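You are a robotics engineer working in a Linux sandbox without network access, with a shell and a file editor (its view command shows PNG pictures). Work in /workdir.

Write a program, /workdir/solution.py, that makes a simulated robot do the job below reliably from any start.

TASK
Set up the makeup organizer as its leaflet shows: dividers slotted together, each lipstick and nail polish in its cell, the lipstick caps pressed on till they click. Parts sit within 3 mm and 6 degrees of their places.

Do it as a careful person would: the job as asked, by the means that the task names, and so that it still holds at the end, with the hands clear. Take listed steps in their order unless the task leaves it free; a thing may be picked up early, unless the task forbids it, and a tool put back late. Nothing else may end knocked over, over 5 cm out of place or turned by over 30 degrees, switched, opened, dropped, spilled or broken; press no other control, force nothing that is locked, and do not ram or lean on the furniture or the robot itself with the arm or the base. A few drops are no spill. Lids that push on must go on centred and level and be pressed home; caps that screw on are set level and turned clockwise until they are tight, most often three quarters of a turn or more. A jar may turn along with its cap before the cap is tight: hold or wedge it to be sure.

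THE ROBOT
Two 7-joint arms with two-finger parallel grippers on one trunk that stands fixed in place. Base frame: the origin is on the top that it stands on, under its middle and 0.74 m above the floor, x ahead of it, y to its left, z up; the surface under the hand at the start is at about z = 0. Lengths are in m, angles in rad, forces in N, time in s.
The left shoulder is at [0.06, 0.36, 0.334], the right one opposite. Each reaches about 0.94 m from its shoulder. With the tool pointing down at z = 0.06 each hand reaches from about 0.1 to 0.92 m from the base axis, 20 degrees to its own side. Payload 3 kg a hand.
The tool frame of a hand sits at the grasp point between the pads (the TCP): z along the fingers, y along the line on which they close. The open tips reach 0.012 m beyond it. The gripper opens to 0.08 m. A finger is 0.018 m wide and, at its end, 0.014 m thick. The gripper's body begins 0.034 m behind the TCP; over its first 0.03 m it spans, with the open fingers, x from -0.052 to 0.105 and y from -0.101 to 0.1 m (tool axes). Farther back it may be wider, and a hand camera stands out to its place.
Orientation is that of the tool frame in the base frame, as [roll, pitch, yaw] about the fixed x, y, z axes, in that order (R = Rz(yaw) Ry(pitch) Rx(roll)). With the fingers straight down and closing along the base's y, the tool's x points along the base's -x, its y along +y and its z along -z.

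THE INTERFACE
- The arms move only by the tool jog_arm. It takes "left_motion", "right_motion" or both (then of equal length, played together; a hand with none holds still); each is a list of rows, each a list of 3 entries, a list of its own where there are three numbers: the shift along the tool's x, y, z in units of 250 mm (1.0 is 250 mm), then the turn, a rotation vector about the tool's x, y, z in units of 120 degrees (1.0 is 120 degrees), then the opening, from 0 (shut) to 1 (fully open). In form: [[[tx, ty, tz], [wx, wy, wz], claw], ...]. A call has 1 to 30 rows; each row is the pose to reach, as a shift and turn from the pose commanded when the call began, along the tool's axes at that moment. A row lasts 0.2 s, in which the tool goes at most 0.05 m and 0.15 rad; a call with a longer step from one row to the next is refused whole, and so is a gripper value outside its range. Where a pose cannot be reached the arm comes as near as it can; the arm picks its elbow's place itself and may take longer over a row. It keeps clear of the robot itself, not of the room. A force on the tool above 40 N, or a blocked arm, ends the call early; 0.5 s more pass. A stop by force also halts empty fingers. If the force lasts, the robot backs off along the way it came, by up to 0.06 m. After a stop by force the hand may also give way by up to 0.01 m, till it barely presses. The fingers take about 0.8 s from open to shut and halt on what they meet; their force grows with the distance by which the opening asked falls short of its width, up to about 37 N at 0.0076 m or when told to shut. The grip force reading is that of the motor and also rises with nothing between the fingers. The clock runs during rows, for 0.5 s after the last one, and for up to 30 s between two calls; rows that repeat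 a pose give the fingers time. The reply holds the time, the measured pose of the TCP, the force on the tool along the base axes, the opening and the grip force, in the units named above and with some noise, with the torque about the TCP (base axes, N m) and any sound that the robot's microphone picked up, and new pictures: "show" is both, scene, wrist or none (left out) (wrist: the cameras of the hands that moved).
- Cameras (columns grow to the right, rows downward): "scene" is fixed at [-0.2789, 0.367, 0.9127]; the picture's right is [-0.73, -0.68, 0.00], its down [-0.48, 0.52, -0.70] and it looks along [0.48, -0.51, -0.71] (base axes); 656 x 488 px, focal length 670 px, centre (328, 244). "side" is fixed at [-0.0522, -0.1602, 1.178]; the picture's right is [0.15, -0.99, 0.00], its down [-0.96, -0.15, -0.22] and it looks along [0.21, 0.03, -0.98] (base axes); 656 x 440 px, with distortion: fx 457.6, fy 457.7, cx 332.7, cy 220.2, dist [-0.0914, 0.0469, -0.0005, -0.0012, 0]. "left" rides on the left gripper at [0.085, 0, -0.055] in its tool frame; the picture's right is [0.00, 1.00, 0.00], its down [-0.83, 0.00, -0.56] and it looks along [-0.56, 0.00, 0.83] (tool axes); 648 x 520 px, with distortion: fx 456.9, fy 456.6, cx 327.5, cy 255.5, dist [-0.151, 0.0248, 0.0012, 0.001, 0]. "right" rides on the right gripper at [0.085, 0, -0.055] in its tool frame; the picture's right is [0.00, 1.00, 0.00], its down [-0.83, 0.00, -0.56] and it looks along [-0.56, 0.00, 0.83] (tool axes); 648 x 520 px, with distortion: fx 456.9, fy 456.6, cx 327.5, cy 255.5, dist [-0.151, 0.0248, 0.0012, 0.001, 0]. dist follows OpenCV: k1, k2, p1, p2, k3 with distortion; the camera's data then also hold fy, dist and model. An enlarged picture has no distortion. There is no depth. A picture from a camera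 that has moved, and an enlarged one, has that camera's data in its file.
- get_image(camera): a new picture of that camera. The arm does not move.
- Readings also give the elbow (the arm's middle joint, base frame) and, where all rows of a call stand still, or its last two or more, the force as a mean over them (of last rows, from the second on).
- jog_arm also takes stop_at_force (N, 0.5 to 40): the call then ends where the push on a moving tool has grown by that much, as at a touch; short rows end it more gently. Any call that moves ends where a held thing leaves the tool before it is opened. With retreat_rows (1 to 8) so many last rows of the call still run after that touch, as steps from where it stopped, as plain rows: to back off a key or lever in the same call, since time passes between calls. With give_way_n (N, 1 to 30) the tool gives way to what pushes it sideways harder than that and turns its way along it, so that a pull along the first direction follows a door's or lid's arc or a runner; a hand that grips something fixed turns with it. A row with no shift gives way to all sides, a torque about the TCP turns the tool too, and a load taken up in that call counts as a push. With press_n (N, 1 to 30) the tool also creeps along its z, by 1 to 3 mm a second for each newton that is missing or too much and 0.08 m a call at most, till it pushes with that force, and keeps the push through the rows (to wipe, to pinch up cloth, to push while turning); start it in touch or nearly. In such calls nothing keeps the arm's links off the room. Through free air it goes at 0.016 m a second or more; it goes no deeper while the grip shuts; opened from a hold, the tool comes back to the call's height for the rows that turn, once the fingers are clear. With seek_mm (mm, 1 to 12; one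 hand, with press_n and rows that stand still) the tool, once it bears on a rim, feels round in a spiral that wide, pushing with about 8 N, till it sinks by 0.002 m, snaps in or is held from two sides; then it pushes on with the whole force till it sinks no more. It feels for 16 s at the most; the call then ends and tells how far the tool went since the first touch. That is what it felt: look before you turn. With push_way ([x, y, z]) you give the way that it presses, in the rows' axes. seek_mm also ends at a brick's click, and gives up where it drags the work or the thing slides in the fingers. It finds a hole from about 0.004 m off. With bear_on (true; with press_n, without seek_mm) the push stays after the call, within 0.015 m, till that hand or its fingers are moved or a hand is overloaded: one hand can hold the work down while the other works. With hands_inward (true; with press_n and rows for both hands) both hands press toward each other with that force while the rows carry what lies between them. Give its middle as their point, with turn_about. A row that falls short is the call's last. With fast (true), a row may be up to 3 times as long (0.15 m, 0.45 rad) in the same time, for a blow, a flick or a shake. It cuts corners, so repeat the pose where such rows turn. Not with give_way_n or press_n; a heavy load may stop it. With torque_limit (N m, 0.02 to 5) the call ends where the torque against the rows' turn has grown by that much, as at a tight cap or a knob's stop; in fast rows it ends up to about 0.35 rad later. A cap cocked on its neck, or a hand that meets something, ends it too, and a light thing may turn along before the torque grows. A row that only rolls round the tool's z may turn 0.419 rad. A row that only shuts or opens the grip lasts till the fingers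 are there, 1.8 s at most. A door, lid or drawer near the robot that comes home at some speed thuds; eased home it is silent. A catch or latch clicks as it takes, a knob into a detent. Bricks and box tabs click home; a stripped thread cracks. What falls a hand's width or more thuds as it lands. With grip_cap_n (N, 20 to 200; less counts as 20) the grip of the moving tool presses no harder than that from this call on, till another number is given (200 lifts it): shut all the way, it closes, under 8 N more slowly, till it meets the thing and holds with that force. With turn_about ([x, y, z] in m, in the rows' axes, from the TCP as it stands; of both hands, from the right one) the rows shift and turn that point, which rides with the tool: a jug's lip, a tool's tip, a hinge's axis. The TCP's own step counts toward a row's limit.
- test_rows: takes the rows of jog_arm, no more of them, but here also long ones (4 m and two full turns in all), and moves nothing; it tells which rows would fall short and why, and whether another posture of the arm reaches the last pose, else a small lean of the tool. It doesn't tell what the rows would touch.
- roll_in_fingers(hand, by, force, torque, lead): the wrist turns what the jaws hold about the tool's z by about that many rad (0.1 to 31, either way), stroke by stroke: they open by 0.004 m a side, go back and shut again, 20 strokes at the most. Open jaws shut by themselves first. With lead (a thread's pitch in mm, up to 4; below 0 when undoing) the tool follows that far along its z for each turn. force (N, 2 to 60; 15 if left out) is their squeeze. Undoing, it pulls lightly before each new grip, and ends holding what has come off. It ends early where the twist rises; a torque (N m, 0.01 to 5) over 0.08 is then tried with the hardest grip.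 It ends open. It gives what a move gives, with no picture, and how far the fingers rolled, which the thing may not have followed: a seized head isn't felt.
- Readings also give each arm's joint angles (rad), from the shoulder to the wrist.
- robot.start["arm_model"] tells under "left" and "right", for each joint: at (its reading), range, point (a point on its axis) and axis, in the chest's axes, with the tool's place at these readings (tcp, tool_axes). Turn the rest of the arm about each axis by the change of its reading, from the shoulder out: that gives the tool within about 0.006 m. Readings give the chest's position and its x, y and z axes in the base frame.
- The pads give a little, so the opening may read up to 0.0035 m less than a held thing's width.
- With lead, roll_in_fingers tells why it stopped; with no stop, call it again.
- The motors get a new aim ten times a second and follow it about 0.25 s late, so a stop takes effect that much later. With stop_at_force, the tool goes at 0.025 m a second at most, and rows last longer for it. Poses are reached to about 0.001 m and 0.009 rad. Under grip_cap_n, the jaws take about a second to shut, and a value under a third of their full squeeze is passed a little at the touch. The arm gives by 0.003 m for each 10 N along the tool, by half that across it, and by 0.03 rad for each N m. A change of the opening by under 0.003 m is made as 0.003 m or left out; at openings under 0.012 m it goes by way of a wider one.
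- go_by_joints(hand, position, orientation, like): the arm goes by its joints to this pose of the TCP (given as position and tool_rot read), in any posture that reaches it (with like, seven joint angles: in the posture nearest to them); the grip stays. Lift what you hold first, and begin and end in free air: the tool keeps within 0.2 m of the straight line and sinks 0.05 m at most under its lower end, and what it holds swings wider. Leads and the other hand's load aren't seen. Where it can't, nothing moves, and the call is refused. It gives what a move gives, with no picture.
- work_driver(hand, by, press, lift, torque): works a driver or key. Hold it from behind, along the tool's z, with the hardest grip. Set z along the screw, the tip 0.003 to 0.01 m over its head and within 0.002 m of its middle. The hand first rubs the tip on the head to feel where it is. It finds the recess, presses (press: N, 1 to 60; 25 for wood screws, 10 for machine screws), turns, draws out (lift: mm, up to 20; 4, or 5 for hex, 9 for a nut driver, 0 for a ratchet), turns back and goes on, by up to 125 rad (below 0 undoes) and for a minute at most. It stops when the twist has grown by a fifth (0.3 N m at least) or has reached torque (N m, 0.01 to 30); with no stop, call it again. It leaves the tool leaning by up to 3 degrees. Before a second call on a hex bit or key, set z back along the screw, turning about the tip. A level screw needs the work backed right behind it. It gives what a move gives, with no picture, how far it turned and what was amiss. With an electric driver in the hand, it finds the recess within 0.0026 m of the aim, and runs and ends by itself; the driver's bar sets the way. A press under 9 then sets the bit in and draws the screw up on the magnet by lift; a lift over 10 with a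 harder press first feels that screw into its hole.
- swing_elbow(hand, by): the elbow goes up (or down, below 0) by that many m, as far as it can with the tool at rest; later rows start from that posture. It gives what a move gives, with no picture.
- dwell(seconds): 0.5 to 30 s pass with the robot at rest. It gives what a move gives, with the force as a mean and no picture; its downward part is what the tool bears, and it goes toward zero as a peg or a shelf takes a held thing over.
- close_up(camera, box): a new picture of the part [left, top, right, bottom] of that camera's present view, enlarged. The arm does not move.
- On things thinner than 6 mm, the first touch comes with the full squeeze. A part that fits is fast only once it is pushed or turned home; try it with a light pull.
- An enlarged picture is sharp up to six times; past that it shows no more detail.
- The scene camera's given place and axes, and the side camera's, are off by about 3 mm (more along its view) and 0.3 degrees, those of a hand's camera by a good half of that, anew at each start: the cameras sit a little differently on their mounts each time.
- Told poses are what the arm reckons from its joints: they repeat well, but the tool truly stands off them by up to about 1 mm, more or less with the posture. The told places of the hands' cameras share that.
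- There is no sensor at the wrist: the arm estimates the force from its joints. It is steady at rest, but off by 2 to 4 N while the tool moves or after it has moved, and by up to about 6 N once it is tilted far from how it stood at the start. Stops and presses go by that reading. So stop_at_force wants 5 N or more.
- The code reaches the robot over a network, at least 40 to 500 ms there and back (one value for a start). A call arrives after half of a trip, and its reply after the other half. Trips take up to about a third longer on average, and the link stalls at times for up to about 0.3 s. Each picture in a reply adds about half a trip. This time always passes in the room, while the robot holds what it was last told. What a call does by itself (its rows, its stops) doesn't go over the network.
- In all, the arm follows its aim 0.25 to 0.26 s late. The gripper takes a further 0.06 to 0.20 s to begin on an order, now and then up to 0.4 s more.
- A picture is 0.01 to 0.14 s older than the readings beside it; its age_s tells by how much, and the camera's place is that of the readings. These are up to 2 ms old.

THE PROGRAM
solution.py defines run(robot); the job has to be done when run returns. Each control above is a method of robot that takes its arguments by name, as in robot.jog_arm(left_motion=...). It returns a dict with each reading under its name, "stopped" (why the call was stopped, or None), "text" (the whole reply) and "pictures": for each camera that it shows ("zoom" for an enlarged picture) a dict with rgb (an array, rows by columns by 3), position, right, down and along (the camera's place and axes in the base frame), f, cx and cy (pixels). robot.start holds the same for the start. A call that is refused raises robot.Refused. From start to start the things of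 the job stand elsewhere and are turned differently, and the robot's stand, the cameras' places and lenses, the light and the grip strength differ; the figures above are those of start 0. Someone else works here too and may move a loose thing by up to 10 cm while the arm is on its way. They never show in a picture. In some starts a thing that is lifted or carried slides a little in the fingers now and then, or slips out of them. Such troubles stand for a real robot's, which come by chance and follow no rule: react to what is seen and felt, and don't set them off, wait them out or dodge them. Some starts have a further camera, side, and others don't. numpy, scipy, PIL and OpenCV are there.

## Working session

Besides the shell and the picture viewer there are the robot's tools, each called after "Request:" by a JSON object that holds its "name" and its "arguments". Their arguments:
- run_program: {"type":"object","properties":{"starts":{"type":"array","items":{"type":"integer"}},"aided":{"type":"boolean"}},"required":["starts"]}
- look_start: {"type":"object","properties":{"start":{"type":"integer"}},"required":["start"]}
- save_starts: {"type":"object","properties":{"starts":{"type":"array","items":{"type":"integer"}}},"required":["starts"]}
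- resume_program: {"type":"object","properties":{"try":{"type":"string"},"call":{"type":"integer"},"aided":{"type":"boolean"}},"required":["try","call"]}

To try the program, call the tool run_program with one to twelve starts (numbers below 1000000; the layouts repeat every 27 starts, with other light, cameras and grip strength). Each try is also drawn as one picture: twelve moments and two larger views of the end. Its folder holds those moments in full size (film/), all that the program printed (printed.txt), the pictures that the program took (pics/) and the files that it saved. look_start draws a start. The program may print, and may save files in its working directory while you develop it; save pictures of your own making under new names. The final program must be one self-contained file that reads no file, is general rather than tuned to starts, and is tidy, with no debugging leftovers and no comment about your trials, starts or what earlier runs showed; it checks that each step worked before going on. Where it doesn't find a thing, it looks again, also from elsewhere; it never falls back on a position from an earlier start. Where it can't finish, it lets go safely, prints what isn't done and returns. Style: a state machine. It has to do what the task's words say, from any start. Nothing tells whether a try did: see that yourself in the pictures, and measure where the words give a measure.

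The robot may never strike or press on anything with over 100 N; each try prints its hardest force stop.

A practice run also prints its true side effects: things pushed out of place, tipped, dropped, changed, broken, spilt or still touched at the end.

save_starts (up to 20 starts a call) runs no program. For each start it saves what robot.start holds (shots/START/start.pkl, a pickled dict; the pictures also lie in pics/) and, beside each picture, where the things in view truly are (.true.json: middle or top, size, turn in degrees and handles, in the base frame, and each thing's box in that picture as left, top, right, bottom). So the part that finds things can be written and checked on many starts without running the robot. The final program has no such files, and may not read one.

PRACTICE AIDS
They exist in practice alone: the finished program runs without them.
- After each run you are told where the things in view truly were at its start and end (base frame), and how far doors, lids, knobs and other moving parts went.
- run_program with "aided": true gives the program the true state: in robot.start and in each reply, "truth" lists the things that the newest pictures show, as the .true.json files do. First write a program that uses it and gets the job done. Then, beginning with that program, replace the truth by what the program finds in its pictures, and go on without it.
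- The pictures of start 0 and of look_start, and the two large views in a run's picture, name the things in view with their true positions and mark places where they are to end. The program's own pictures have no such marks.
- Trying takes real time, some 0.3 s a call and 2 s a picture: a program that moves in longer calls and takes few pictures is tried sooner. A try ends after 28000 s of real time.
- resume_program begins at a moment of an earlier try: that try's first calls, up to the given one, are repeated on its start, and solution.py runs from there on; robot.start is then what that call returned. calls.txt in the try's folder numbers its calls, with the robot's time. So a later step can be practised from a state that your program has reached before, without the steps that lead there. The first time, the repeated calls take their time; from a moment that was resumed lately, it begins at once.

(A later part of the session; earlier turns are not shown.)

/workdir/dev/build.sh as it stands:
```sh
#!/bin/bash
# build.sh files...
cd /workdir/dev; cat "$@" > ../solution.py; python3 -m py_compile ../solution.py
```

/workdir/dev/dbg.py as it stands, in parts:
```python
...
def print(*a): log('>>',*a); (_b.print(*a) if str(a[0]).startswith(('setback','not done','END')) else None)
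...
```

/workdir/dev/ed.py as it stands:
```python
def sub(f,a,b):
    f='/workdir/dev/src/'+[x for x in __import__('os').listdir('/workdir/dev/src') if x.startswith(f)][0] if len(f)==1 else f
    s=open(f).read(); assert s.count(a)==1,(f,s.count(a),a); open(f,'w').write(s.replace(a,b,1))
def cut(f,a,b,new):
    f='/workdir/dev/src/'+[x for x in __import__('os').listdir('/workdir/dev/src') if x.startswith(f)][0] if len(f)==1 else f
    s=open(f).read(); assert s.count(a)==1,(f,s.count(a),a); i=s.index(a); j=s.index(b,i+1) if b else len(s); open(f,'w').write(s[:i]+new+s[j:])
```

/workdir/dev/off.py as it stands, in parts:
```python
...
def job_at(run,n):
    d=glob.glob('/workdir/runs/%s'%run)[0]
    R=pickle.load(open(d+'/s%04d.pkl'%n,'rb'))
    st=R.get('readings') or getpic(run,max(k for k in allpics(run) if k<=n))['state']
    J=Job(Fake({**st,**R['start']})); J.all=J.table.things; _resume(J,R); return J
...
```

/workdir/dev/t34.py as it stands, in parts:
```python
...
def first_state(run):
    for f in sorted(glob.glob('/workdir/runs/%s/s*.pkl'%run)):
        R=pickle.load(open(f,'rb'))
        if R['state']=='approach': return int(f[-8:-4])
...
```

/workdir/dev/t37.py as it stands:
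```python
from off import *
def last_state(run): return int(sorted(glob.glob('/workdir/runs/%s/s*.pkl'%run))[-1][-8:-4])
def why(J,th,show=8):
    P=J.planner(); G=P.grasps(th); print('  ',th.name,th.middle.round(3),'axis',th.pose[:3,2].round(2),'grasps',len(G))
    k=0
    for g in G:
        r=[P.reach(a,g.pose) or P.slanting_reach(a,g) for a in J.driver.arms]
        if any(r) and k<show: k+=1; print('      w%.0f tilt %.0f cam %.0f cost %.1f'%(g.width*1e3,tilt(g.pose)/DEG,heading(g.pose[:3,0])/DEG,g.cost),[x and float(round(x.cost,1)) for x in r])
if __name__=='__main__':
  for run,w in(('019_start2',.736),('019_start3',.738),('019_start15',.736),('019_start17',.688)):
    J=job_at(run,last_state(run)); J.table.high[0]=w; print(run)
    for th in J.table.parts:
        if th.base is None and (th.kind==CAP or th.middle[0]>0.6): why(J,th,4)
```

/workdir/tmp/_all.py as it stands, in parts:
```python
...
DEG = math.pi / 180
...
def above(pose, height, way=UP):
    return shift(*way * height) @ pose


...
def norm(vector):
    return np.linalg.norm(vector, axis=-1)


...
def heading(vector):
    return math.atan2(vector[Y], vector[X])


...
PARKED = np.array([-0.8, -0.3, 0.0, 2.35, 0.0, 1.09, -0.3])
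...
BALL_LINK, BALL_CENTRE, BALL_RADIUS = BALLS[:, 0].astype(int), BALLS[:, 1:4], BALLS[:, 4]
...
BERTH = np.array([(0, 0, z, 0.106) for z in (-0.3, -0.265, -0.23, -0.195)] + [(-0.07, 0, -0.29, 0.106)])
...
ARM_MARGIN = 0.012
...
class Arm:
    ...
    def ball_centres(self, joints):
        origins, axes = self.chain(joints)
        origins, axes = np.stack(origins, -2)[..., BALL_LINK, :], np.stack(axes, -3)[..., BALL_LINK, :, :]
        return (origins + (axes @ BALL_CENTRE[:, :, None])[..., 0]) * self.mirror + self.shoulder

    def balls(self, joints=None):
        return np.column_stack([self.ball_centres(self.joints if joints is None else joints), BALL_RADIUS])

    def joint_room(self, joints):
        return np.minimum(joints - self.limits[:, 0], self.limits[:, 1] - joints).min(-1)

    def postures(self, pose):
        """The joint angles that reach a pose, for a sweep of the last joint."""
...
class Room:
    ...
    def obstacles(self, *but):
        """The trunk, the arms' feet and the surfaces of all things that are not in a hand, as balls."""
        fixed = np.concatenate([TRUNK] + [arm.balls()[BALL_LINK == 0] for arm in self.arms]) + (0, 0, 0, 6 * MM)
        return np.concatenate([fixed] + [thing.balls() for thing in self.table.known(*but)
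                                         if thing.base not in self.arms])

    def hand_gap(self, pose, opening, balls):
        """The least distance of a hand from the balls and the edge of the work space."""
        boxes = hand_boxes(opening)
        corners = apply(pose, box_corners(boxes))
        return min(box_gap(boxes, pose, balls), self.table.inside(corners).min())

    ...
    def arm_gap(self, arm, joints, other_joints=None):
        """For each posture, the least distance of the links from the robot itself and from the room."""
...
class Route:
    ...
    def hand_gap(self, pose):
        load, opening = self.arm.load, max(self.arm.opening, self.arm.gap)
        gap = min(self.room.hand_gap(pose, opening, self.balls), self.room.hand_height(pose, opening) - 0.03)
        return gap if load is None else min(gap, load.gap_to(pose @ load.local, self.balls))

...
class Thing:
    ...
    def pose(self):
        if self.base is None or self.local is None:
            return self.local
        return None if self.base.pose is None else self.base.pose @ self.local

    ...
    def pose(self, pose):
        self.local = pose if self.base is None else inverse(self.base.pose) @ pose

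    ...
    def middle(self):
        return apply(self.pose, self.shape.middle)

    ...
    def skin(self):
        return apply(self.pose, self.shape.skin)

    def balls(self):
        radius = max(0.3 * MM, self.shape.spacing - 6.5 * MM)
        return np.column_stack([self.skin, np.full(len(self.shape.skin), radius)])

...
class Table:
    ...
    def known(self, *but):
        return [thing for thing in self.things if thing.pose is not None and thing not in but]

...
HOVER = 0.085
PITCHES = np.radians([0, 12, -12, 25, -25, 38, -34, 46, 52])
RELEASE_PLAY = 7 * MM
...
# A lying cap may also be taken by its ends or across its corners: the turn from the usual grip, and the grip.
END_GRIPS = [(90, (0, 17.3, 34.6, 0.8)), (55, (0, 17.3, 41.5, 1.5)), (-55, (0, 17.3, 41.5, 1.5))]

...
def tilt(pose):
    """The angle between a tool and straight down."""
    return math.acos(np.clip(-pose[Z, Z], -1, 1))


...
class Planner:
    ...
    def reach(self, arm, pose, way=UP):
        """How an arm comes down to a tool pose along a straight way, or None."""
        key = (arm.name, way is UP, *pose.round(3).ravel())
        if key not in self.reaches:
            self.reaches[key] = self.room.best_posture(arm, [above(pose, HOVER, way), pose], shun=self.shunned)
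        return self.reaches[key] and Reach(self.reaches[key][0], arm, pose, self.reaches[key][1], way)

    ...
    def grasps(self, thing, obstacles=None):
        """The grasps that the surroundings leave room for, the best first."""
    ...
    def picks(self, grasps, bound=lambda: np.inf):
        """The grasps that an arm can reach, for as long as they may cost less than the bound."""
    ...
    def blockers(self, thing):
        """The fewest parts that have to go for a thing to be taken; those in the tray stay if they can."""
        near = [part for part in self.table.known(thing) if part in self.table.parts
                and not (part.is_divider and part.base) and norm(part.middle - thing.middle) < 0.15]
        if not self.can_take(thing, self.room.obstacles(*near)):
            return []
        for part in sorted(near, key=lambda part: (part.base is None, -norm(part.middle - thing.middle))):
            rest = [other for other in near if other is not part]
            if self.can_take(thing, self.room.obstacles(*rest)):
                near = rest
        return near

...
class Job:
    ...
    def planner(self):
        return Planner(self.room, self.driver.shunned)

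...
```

```bash
cd /workdir/dev; cat src/c_drive.py; cat dbg.py; cat off.py; cat sm; cat resume.py
```

```text
# ---------------------------------------------------------------- moving and taking pictures

CAMERA_MOUNT = shift(0.085, 0, -0.055) @ turn(Y, -34.2 * DEG) @ turn(Z, 90 * DEG)
ROW_SHIFT, ROW_TURN, MOST_ROWS = 0.25, 120 * DEG, 30
FINE_PIXEL = 0.12 * MM


class Driver:
    """The robot's controls, in terms of poses."""

    def __init__(self, robot, table):
        self.robot = robot
        self.arms = [Arm(name, robot.start) for name in ("left", "right")]
        self.room = Room(self.arms, table)
        self.shunned = []
        self.reply = None
        self.take(robot.start)
        for arm in self.arms:
            arm.aim = arm.pose

    def take(self, reply):
        self.reply = reply
        for arm in self.arms:
            arm.read(reply)
        for arm in self.arms:
            if arm.load is not None and arm.gap < 0.4 * arm.held_gap:
                dropped, arm.load, arm.aim = arm.load, None, arm.pose
                dropped.lose()
                raise Setback("the %s slipped out of the fingers" % dropped.name)

    @staticmethod
    def rows(arm, twists):
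        return [[(twist[:3] / ROW_SHIFT).tolist(), (twist[3:] / ROW_TURN).tolist(), arm.opening / FULL_OPENING]
                for twist in twists]

    def jog(self, arm, goal, step=0.03, pause=0, **options):
        """Move straight to a pose, so far in each row. Tells whether the hand arrived."""
        twist = twist_between(arm.aim, goal)
        count = max(1, math.ceil(max(norm(twist[:3]) / step, norm(twist[3:]) / 0.12)))
        if count + pause > MOST_ROWS:
            return (self.jog(arm, arm.aim @ twist_pose(twist / 2), step, **options)
                    and self.jog(arm, goal, step, pause, **options))
        twists = [twist * min(k / count, 1) for k in range(1, count + pause + 1)]
        self.take(self.robot.jog_arm(**{arm.name + "_motion": self.rows(arm, twists)}, **options))
        text = self.reply["text"]
        arrived = not self.reply["stopped"] and "out of reach" not in text
        if "on the row's line" in text:
            done = twist_between(arm.aim, arm.pose)[:3] @ twist[:3] / max(norm(twist[:3]) ** 2, 1e-12)
            arm.aim = arm.aim @ twist_pose(twist * np.clip(done, 0, 1))
        else:
            arm.aim = goal if arrived else arm.pose
        return arrived

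    def feel(self, arm, goal, step, force):
        """Move slowly towards a pose till something pushes back. Tells whether the hand got there."""
        return self.jog(arm, goal, step, stop_at_force=force)

    def set_opening(self, arm, opening, **options):
        arm.opening = float(np.clip(opening, 0, FULL_OPENING))
        self.jog(arm, arm.aim, pause=2, **options)

    def travel(self, arm, joints):
        """Go through free air to a posture."""
        for attempt in range(3):
            if arm.is_near(joints, 2 * MM):
                return
            steps = Route(self.room, arm, joints, attempt).steps()
            if steps is None:
                break
            if all(self.go_by_joints(arm, step) for step in steps):
                return
        self.shunned.append((arm.name, joints))
        raise Setback("the %s arm found no way" % arm.name)

    def go_by_joints(self, arm, joints):
        """Go to a nearby posture; where the robot will not, lead the tool the same way. Tells whether it is there."""
        pose = arm.tool_at(joints)
        try:
            self.take(self.robot.go_by_joints(
                hand=arm.name, position=pose[:3, 3].tolist(), like=joints.tolist(),
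                orientation=Rotation.from_matrix(pose[:3, :3]).as_euler("xyz").tolist()))
            arrived = not self.reply["stopped"] and norm(arm.pose[:3, 3] - pose[:3, 3]) < 5 * MM
            arm.aim = pose if arrived else arm.pose
        except self.robot.Refused:
            arrived = all(self.jog(arm, between) for between in arm.tool_at(np.linspace(arm.joints, joints, 4)[1:]))
        return arrived and arm.is_near(joints, 0.06)

    def park(self, arm):
        if not arm.is_near(PARKED, 0.06):
            self.travel(arm, PARKED)

    def bring(self, arm, joints):
        """Get the other arm out of the way, then go to a posture."""
        self.park(self.room.other(arm))
        self.travel(arm, joints)

    def try_to_bring(self, arm, joints):
        load = arm.load
        try:
            self.bring(arm, joints)
        except Setback:
            if arm.load is not load:
                raise
            return False
        return True

    def picture(self, arm):
        return self.view(arm, self.robot.get_image(camera=arm.name)["pictures"][arm.name])

    def close_up(self, view, points):
        """An enlarged picture of the part of a view, just taken, that holds these points."""
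        pixels = np.clip(view.project(points), 0, view.size)
        low, high = pixels.min(0), pixels.max(0)
        share = max(((high - low + 30) / view.size).max(), FINE_PIXEL / view.pixel_size(points.mean(0)))
        half = view.size / 2 * min(share, 1)
        middle = np.clip((low + high) / 2, half, view.size - half)
        box = np.concatenate([middle - half, middle + half]).round().astype(int).tolist()
        return self.view(view.arm, self.robot.close_up(camera=view.arm.name, box=box)["pictures"]["zoom"])

    def view(self, arm, data):
        return View(data, arm, np.concatenate([TRUNK, arm.balls()[BALL_LINK <= 1], self.room.other(arm).balls()]))


def viewing_pose(point, distance, yaw, pitch):
    """The tool pose at which the hand's camera looks at a point; at 34 degrees of pitch it looks straight down."""
    rotation = (turn(Z, yaw) @ TOOL_DOWN @ turn(Y, pitch) @ CAMERA_MOUNT)[:3, :3]
    return make_pose(point, rotation) @ shift(z=-distance) @ inverse(CAMERA_MOUNT)


# ---- dev only
import pickle, time as _time, os, sys as _sys, builtins as _b, traceback as _tb
np.set_printoptions(precision=3, suppress=True, linewidth=200)
_LOG=open('log.txt','w',buffering=1); _T0=_time.time()
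def log(*a): _b.print(*a,file=_LOG)
def print(*a): log('>>',*a); (_b.print(*a) if str(a[0]).startswith(('setback','not done','END')) else None)
def short(r): return ' | '.join(l for l in r['text'].split('\n') if not l.startswith(('left_','right_','chest','time','left joints','right joints','truth','stops so far')))[:260]
def _mm(v): return '['+' '.join('%.1f'%(x*1e3) for x in v)+']'
def _tw(t): return _mm(t[:3])+'('+' '.join('%.2f'%(x/DEG) for x in t[3:])+')'
class Spy:
    def __init__(s, robot):
        s.r=robot; s.start=robot.start; s.Refused=robot.Refused; s.n=0; s.last=robot.start; s.truth=robot.start.get('truth'); s.tag=''; s.pic=None
    def __getattr__(s, name):
        def f(**kw):
            s.flush()
            try: r=getattr(s.r,name)(**kw)
            except s.Refused as e:
                log('  REFUSED',name,e); raise
            s.n+=1
            if r.get('truth'): s.truth=r['truth']
            if 'time' in r and name not in('get_image','close_up'):
                s.last=r
                h=kw.get('hand') or ('left' if 'left_motion' in kw else 'right')
                extra=short(r)
                if extra or r['stopped'] or (name=='jog_arm' and s.tag not in('survey','calibrate')):
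                    log('    #%d %.1f %s %s p%s F%s gap %.1f/%.0f %s'%(s.n,r['time'],name[:3],h[0],_mm(r[h+'_position']),r[h+'_ft_force'],r[h+'_finger_gap']*1e3,r[h+'_grasp_force'],extra))
            for c,p in r.get('pictures',{}).items():
                d={k:v for k,v in p.items() if k!='rgb'}
                d['png']=cv2.imencode('.png',p['rgb'][:,:,::-1])[1]
                d['camera']=kw.get('camera');d['truth']=r.get('truth');d['tag']=s.tag
                d['state']={k:v for k,v in s.last.items() if k.startswith(('left_','right_'))}
                d['n']=s.n; d['before']=s.model(); s.pic=d; log('    #%d picture'%s.n)
            return r
        return f
    def model(s):
        J=s.job; A=J.all; idx=lambda b: None if b is None else b.name if isinstance(b,Arm) else A.index(b); cp=lambda m: None if m is None else m.copy()
        return dict(high=J.table.high.copy(),things=[(idx(t.base),cp(t.local),dict(mouth=t.examined,kind=t.kind,hold=cp(t.hold),last_seen=cp(t.last_seen),gone=t not in J.table.things)) for t in A],
            arms={a.name:(a.mount_error.copy(),a.mat_tint,a.held_gap,a.opening) for a in J.driver.arms},
            job=dict(place=J.place and J.places.index(J.place),arm=J.arm and J.arm.name,grasp=J.grasp and tuple(J.grasp._replace(thing=idx(J.grasp.thing))),
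                     target=J.target and (J.target.cost,J.target.arm.name,J.target.pose,J.target.joints,J.target.way),aims={a.name:a.aim for a in J.driver.arms},cal={a.name:a.calibrated for a in J.driver.arms}))
    def flush(s):
        if s.pic: s.pic['after']=s.model(); pickle.dump(s.pic,open('p%04d.pkl'%s.pic['n'],'wb')); s.pic=None
def _vs_truth(th):
    c=[t for t in (SPY.truth or []) if t['name']==(th.name.replace('capped ','') if th.kind!=TRAY else 'makeup organizer')]
    if not c or th.pose is None: return ''
    mid=th.middle if th.kind!=CAPPED else apply(th.pose,(0,0,0.0325)); t=min(c,key=lambda t:norm(mid-t['centre']))
    return ' vs truth %s tilt %.0f/%s'%(_mm(mid-t['centre']),math.acos(min(1,th.pose[2,2]))/DEG,t.get('tilt'))
_lose=Thing.lose
def _lose2(s): log('      LOST',s.name); _lose(s)
Thing.lose=_lose2
_find=Table.find
def _find2(s,t,v):
    r=_find(s,t,v)
    if r and SPY.tag!='survey': log('      FOUND',t.name,_mm(t.middle),'up',t.pose[2,:3],_vs_truth(t))
    return r
Table.find=_find2
class Stop(BaseException): pass
def _wrap(name):
    f=getattr(Job,name)
    def g(s):
        SPY.tag=name
        log('%s #%d [%.0fs] %s'%(name.upper(),SPY.n,SPY.last['time'],'%s %s tilt %.0f'%(s.grasp.thing.name,s.arm.name,tilt(s.target.pose)/DEG) if name in('approach','insert','set_down') else ''))
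        SPY.flush(); pickle.dump(dict(state=name,model=SPY.model(),readings={k:v for k,v in SPY.last.items() if k.startswith(('left_','right_'))},start={k:v for k,v in SPY.start.items() if k in('arm_model','chest position')}),open('s%04d.pkl'%SPY.n,'wb'))
        HOOK(s,name)
        return f(s)
    g.__name__=name; setattr(Job,name,g)
for _n in STATES if 'STATES' in globals() else 'survey calibrate search choose approach take carry insert set_down check press recover finish inspect examine give_up check_seating'.split():
    if hasattr(Job,_n): _wrap(_n)
def HOOK(job,name):
    if job.setbacks.total()>=LIMIT: raise Stop
LIMIT=12; RESUME=None
def _load(T,A,arms,m):
    T.high=m.get('high',T.high)
    for n,a in arms.items(): a.mount_error,a.mat_tint,a.held_gap,a.opening=m['arms'][n]
    for t,(b,l,c) in zip(A,m['things']):
        t.base=None if b is None else arms[b] if isinstance(b,str) else A[b]; t.local=l
        if isinstance(b,str): arms[b].load=t
        if isinstance(c,dict):
            t.become(c['kind']); t.examined=c.get('mouth',False); t.hold=c['hold']; t.last_seen=c['last_seen']
            if c['gone']: T.parts.remove(t)
def _resume(J,R):
    m=R['model']; arms={a.name:a for a in J.driver.arms}; _load(J.table,J.all,arms,m); j=m['job']
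    J.place=None if j['place'] is None else J.places[j['place']]; J.arm=arms.get(j['arm'])
    if j['grasp']: J.grasp=Grasp(*j['grasp']); J.grasp=J.grasp._replace(thing=J.all[J.grasp.thing])
    if j['target']: t=j['target']; J.target=Reach(t[0],arms[t[1]],t[2],t[3],t[4] if len(t)>4 else UP)
    for n,a in arms.items(): a.aim=j['aims'][n]; a.calibrated=j['cal'][n]
    J.survey=getattr(J,R['state'])
_mh=Table.measure_held
def _mh2(s,th,v):
    global QUIET
    h=th.hold; QUIET=True; r=_mh(s,th,v); QUIET=False; t=twist_between(np.eye(4),th.local@inverse(h))
    log('      held %s s=%.2f %s%s%s'%(th.name,r,_tw(t),_vs_truth(th),' SLIP'*(th.hold is not h))); return r
Table.measure_held=_mh2
_me=Table.measure
def _me2(s,th,vs):
    p=th.pose; m=th.middle; r=_me(s,th,vs)
    if vs and SPY.tag not in('survey','calibrate') and _sys._getframe(1).f_code.co_name!='settle':
        log('      fit %s s=%.2f d%s(%.1f)%s'%(th.name,r,_mm(th.middle-m),Rotation.from_matrix(th.pose[:3,:3]@p[:3,:3].T).as_rotvec()[2]/DEG,_vs_truth(th)))
    return r
Table.measure=_me2
_ms=Table.measure_seating
def _ms2(s,th,seat,vs):
    r=_ms(s,th,seat,vs); log('      seating %s s=%.2f %s%s'%(th.name,r,_tw(twist_between(seat,th.pose)),_vs_truth(th))); return r
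Table.measure_seating=_ms2
_cal=calibrate
def calibrate(arm,views,table):
    r=_cal(arm,views,table); log('      cal',arm.name,len(views),'%.2f'%(r*1e3),_tw(twist_between(np.eye(4),arm.mount_error))); return r
_gbj=Driver.go_by_joints
def _gbj2(s,arm,j):
    r=_gbj(s,arm,j)
    if not r: log('      go_by_joints missed',arm.name,j,arm.joints-j,s.reply['stopped'])
    return r
Driver.go_by_joints=_gbj2
def run(robot):
    global SPY
    SPY=Spy(robot)
    if RESUME: SPY.start={**SPY.start,**RESUME['start']}; SPY.n=RESUME['n']
    job=SPY.job=Job(SPY); job.all=job.table.things
    if RESUME: _resume(job,RESUME)
    try: job.run()
    except Stop: print('END stopped by dev hook')
    except Exception: log(_tb.format_exc()); print('END crash',_tb.format_exc()[-300:])
    SPY.flush(); print('END t=%.0f real=%.0f setbacks=%d'%(SPY.last['time'],_time.time()-_T0,job.setbacks.total()))
    log('FINAL',[(pl.name,[round(x,1) for x in np.array(pl.miss(pl.occupant()))/(MM,DEG)]) for pl in job.places if pl.occupant()])
from t20 import *
from show import _load
_d=open('/workdir/dev/dbg.py').read(); exec(_d[_d.index('def _resume'):_d.index('_mh=Table')])
class Fake:
    Refused=KeyError
    def __init__(s,st): s.start={**START,**st}
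def job_at(run,n):
    d=glob.glob('/workdir/runs/%s'%run)[0]
    R=pickle.load(open(d+'/s%04d.pkl'%n,'rb'))
    st=R.get('readings') or getpic(run,max(k for k in allpics(run) if k<=n))['state']
    J=Job(Fake({**st,**R['start']})); J.all=J.table.things; _resume(J,R); return J
def topview(J,f='/workdir/tmp/m.png',extra=()):
    im=np.full((1000,900,3),255,np.uint8); px=lambda p:(int(450-p[1]*1000*0.55+-100),int(900-p[0]*1000*1.1))
    px=lambda p:(int(380-p[1]*600),int(800-p[0]*600))
    for b in TRUNK: cv2.circle(im,px(b),int(b[3]*600),(200,200,200),1)
    for a in J.driver.arms:
        for b in a.balls(): cv2.circle(im,px(b),int(b[3]*600),(230,200,200),1)
    for t in J.table.known():
        for p in t.skin: cv2.circle(im,px(p),1,(0,0,0),-1)
    cv2.imwrite(f,im)
#!/bin/bash
# sm RUN : one-line story of each run that matches
for d in /workdir/runs/$1*; do echo "== $(basename $d): $(grep "^APPROACH\|^SET_DOWN\|^SEARCH\|^HAND\|>>\|LOST\|FOUND\|SLIP\|missed\|REFUSED" $d/log.txt | sed 's/^APPROACH #\([0-9]*\) [^ ]* /\n#\1 /; s/>> inserted .* left /in /; s/>> setback: the /!!/; s/>> //; s/^ *//; s/ tilt / /; s/ vs truth//; s/lipstick/lip/g; s/nail polish/pol/g; s/lip cap/cap/g; s/ did not go in//; s/held //; s/SET_DOWN #\([0-9]*\) [^ ]*/SD\1/; s/ divider//g; s/pressed \(-*[0-9]*\.[0-9]\)[0-9]*/pr \1/; s/ right / R/; s/ left / L/' | tr '\n' '|' | sed 's/||/; /g' | cut -c1-${2:-2500})"; done
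# resume.py RUN N [state] [extra.py]: build a dev solution that goes on from call N of that run
import sys,glob,pickle,base64,os
run,n=sys.argv[1],int(sys.argv[2]); R=pickle.load(open(glob.glob('/workdir/runs/%s/s%04d.pkl'%(run,n))[0],'rb')); R['n']=n
if len(sys.argv)>3 and sys.argv[3]!='-': R['state']=sys.argv[3]
open('/workdir/tmp/res.py','w').write('\nimport base64\nRESUME=pickle.loads(base64.b64decode(%r))\n'%base64.b64encode(pickle.dumps(R)))
os.system('./build.sh src/*.py dbg.py ../tmp/res.py '+' '.join(sys.argv[4:])); print(R['state'])
```

```bash
cd /workdir/dev; export OMP_NUM_THREADS=1; cat > /tmp/a.py <<'E'
from t34 import *
from t37 import why
run='019_start2'
J=job_at(run,first_state(run))
for p in J.table.parts: p.examined=True
print(J.table.high)
if J.table.high[0]==0.69: J.table.high[0]=J.table.leaflet.skin[:,0].max()+0.05
print(J.table.high, J.table.tray.middle, J.table.leaflet.middle)
for p in J.table.parts: print(p.name,p.middle.round(3),p.pose[:3,2].round(2))
th=next(p for p in J.table.parts if p.name=='purple lipstick')
why(J,th)
P=J.planner()
print([b.name for b in P.blockers(th)])
G=P.grasps(th,J.room.obstacles(*J.table.parts))
print(len(G), sum(1 for _ in P.picks(G)))
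E
./py /tmp/a.py; ./sm 019_start2 1500
```

```text
[0.69 0.9 ]
[0.731 0.9  ] [ 0.299 -0.044  0.016] [ 0.592 -0.119  0.129]
long divider [0.416 0.137 0.021] [-0.  0.  1.]
short divider [0.381 0.155 0.021] [-0.  0.  1.]
short divider [0.345 0.174 0.021] [-0.  0.  1.]
short divider [0.31  0.193 0.021] [-0.  0.  1.]
red nail polish [ 0.287 -0.363  0.036] [-0. -0.  1.]
pink nail polish [ 0.463 -0.146  0.036] [ 0. -0.  1.]
orange nail polish [ 0.627 -0.397  0.036] [-0. -0.  1.]
purple nail polish [ 0.238 -0.19   0.035] [0. 0. 1.]
red lipstick [ 0.378 -0.436  0.033] [ 0. -0.  1.]
pink lipstick [ 0.153 -0.226  0.033] [-0.  0.  1.]
orange lipstick [ 0.382 -0.585  0.033] [ 0. -0.  1.]
purple lipstick [ 0.141 -0.467  0.033] [-0. -0.  1.]
lipstick cap [ 0.266 -0.424  0.012] [-0.28  0.96 -0.  ]
lipstick cap [ 0.273 -0.572  0.012] [-0.8  0.6 -0. ]
lipstick cap [ 0.423 -0.283  0.012] [ 0.78  0.63 -0.  ]
lipstick cap [ 0.339 -0.225  0.012] [0.82 0.57 0.  ]
   purple lipstick [ 0.141 -0.467  0.033] axis [-0. -0.  1.] grasps 68
[]
76 3
== 019_start2: |#82 long R0|in -0.0; #123 short R0|in 0.0; #160 short R0|in -0.1; #196 short R0|in 0.5; #231 red lip R12|in -0.3; #263 pink lip L25|in -0.1; #300 orange lip R0|in -0.2; #335 purple lip R38|in 0.1; #402 cap R46|in 10.1|pr 0.3 True; #456 cap R38|in 10.4|pr 0.7 True; #506 cap R25|SD528 cap R25; #537 cap R38|in 9.9|pr 0.6 True; #586 cap L0|SD608 cap L0; #617 cap R38|in 10.1|pr 1.0 True; #673 red pol L25|red pol s=0.76 [1.3 -0.1 -1.9](0.17 -0.21 0.47) [1.1 0.5 0.6] 0/0 SLIP|in 1.7; #712 pink pol L0|in 0.4|setback: no way to take the orange pol|setback: no way to take the orange pol|setback: no way to take the orange pol|setback: no way to take the orange pol|setback: no way to take the orange pol|setback: no way to take the orange pol|setback: no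 way to take the orange pol|setback: no way to take the orange pol|setback: no way to take the orange pol|setback: no way to take the orange pol|setback: no way to take the orange pol|setback: no way to take the orange pol|END stopped by dev hook|END t=1302 real=1597 setbacks=12|
```

```bash
cd /workdir/dev; export OMP_NUM_THREADS=1; cat > /tmp/a.py <<'E'
from t34 import *
from t37 import why
run='019_start2'
J=job_at(run,first_state(run))
for p in J.table.parts: p.examined=True
J.table.high[0]=0.736
th=next(p for p in J.table.parts if p.name=='purple lipstick')
P=J.planner()
G=P.grasps(th,J.room.obstacles(*J.table.parts))
for pk in P.picks(G):
    g=pk.grasp
    print('w%.0f z%.0f tilt %.0f cam %.0f cost %.1f'%(g.width*1e3,g.pose[2,3]*1e3,tilt(g.pose)/DEG,heading(g.pose[:3,0])/DEG,pk.cost),pk.reach.way,pk.reach.joints)
    for o in J.table.known(th):
        gap=J.room.hand_gap(g.pose,g.opening,o.balls())
        if gap<0.02: print('    ',o.name,gap)
J2=job_at(run,335)
g=J2.grasp; print('old: w%.0f z%.0f tilt %.0f cam %.0f'%(g.width*1e3,g.pose[2,3]*1e3,tilt(g.pose)/DEG,heading(g.pose[:3,0])/DEG), J2.target.joints)
arm=J2.target.arm
js=arm.postures(g.pose); gap=J2.room.arm_gap(arm,js,PARKED); print(len(js),gap.max(),arm.joint_room(js)[gap.argmax()])
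for h in (0,0.02,0.04,0.06,0.085):
    js=arm.postures(above(g.pose,h)); gap=J2.room.arm_gap(arm,js,PARKED); print(h,len(js),gap.max(), (gap>ARM_MARGIN).sum())
    c=arm.ball_centres(js[gap.argmax()][None])[0]
    berth=BERTH+np.append(arm.shoulder,0)
    print('   berth gap',((norm(c[BALL_LINK==7,None]-berth[:,:3])-berth[:,3]).min(-1)-BALL_RADIUS[BALL_LINK==7]).round(3))
E
./py /tmp/a.py; grep -A14 "APPROACH #335" ../runs/019_start2/log.txt | cut -c1-200
```

```text
w24 z29 tilt 34 cam -45 cost 4.4 [ 0.707 -0.707  1.   ] [-2.693  0.744  1.627  2.828 -0.769  1.28  -2.57 ]
w24 z29 tilt 34 cam -30 cost 4.4 [ 0.866 -0.5    1.   ] [-2.555  0.779  1.636  2.835 -0.842  1.339 -2.627]
w24 z29 tilt 34 cam -15 cost 4.4 [ 0.966 -0.259  1.   ] [ 1.377  1.44  -1.477  2.83   1.072  1.651  1.974]
old: w18 z53 tilt 38 cam -30 [ 1.407  1.584 -1.517  2.996  1.026  1.877  1.978]
28 0.04068442736869993 0.04467999999999517
0 28 0.04068442736869993 16
   berth gap [0.06  0.084 0.044 0.04  0.073 0.029 0.103]
0.02 26 0.04128642092131077 16
   berth gap [0.063 0.083 0.043 0.04  0.074 0.029 0.103]
0.04 24 0.040603252269316964 15
   berth gap [0.068 0.084 0.045 0.041 0.073 0.029 0.104]
0.06 24 0.04182088166425385 16
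   berth gap [0.074 0.087 0.049 0.044 0.074 0.03  0.103]
0.085 24 0.046718290470375706 14
   berth gap [0.084 0.093 0.056 0.05  0.078 0.035 0.103]
APPROACH #335 [580s] purple lipstick right tilt 38
    #336 588.3 jog r p[322.3 -27.7 148.1] F[-0.9, 0.2, -2.1] gap 35.8/0 
    #342 picture
      fit purple lipstick s=0.75 d[0.5 1.7 -0.9](0.0) vs truth [0.5 -0.4 -1.4] tilt 0/0
    #343 picture
      fit purple lipstick s=0.80 d[-0.2 -0.1 -0.1](0.0) vs truth [0.3 -0.5 -1.5] tilt 0/0
    #344 600.3 jog r p[141.4 -465.1 138.6] F[1.0, -0.3, -1.2] gap 35.8/0 
    #345 603.7 jog r p[141.2 -465.2 96.9] F[1.0, 0.6, 1.6] gap 35.8/0 
    #346 picture
      fit purple lipstick s=0.74 d[-0.4 0.5 0.1](-0.0) vs truth [-0.1 0.0 -1.4] tilt 0/0
    #347 picture
      fit purple lipstick s=0.80 d[-0.3 0.1 -0.1](0.0) vs truth [-0.3 0.1 -1.5] tilt 0/0
    #348 605.3 jog r p[141.2 -465.1 97.0] F[1.0, 0.7, 1.5] gap 35.8/0 
TAKE #348 [605s] 
    #349 608.9 jog r p[140.8 -464.6 52.4] F[-0.3, -0.5, 1.0] gap 35.8/0 
```

```bash
cd /workdir/dev; export OMP_NUM_THREADS=1; cat > /tmp/e.py <<'E'
from ed import *
sub('g',"PITCHES = np.radians([0, 12, -12, 25, -25, 38, -34, 46, 52])","PITCHES = np.radians([0, 12, -12, 25, -25, 38, -34, -39, 46, 52])")
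sub('g',"norm(part.middle - thing.middle) < 0.15]","norm(part.middle - thing.middle) < 0.2]")
sub('g',"(55, (0, 17.3, 41.5, 1.5)), (-55, (0, 17.3, 41.5, 1.5))","(55, (0, 17.3, 41.5, 2.5)), (-55, (0, 17.3, 41.5, 2.5))")
E
./py /tmp/e.py; timeout 560 ./py t34.py 019_start2 019_start1 019_start12 019_start3
```

```text
019_start2 True 124s ['tick cap 4.9', 'tick cap l w24 c1.8/0.5 u2.0 up0 (12s)', 'tick cap 4.3', 'tick cap r w24 c3.0/1.2 u2.0 up-0 (12s)']
019_start1 True 158s ['tick cap 4.7', 'tick cap r w24 c1.7/0.4 u2.0 up0 (13s)', 'tick cap l w35 c3.7/0.8 u2.0 up0 (11s)']
019_start12 True 99s ['tick cap l w24 c2.0/0.7 u2.0 up0 (7s)']
019_start3 True 150s ['tick cap 6.0', 'tick cap l w24 c2.3/1.0 u2.0 up-0 (10s)', 'tick cap l w35 c4.4/1.4 u2.0 up0 (9s)']
```

```bash
cd /workdir/dev; ./build.sh src/*.py dbg.py; df -h /workdir | tail -1; du -sh /workdir/runs
```

```text
/dev/vda        252G  8.0G   74G  10% /
6.4G	/workdir/runs
```

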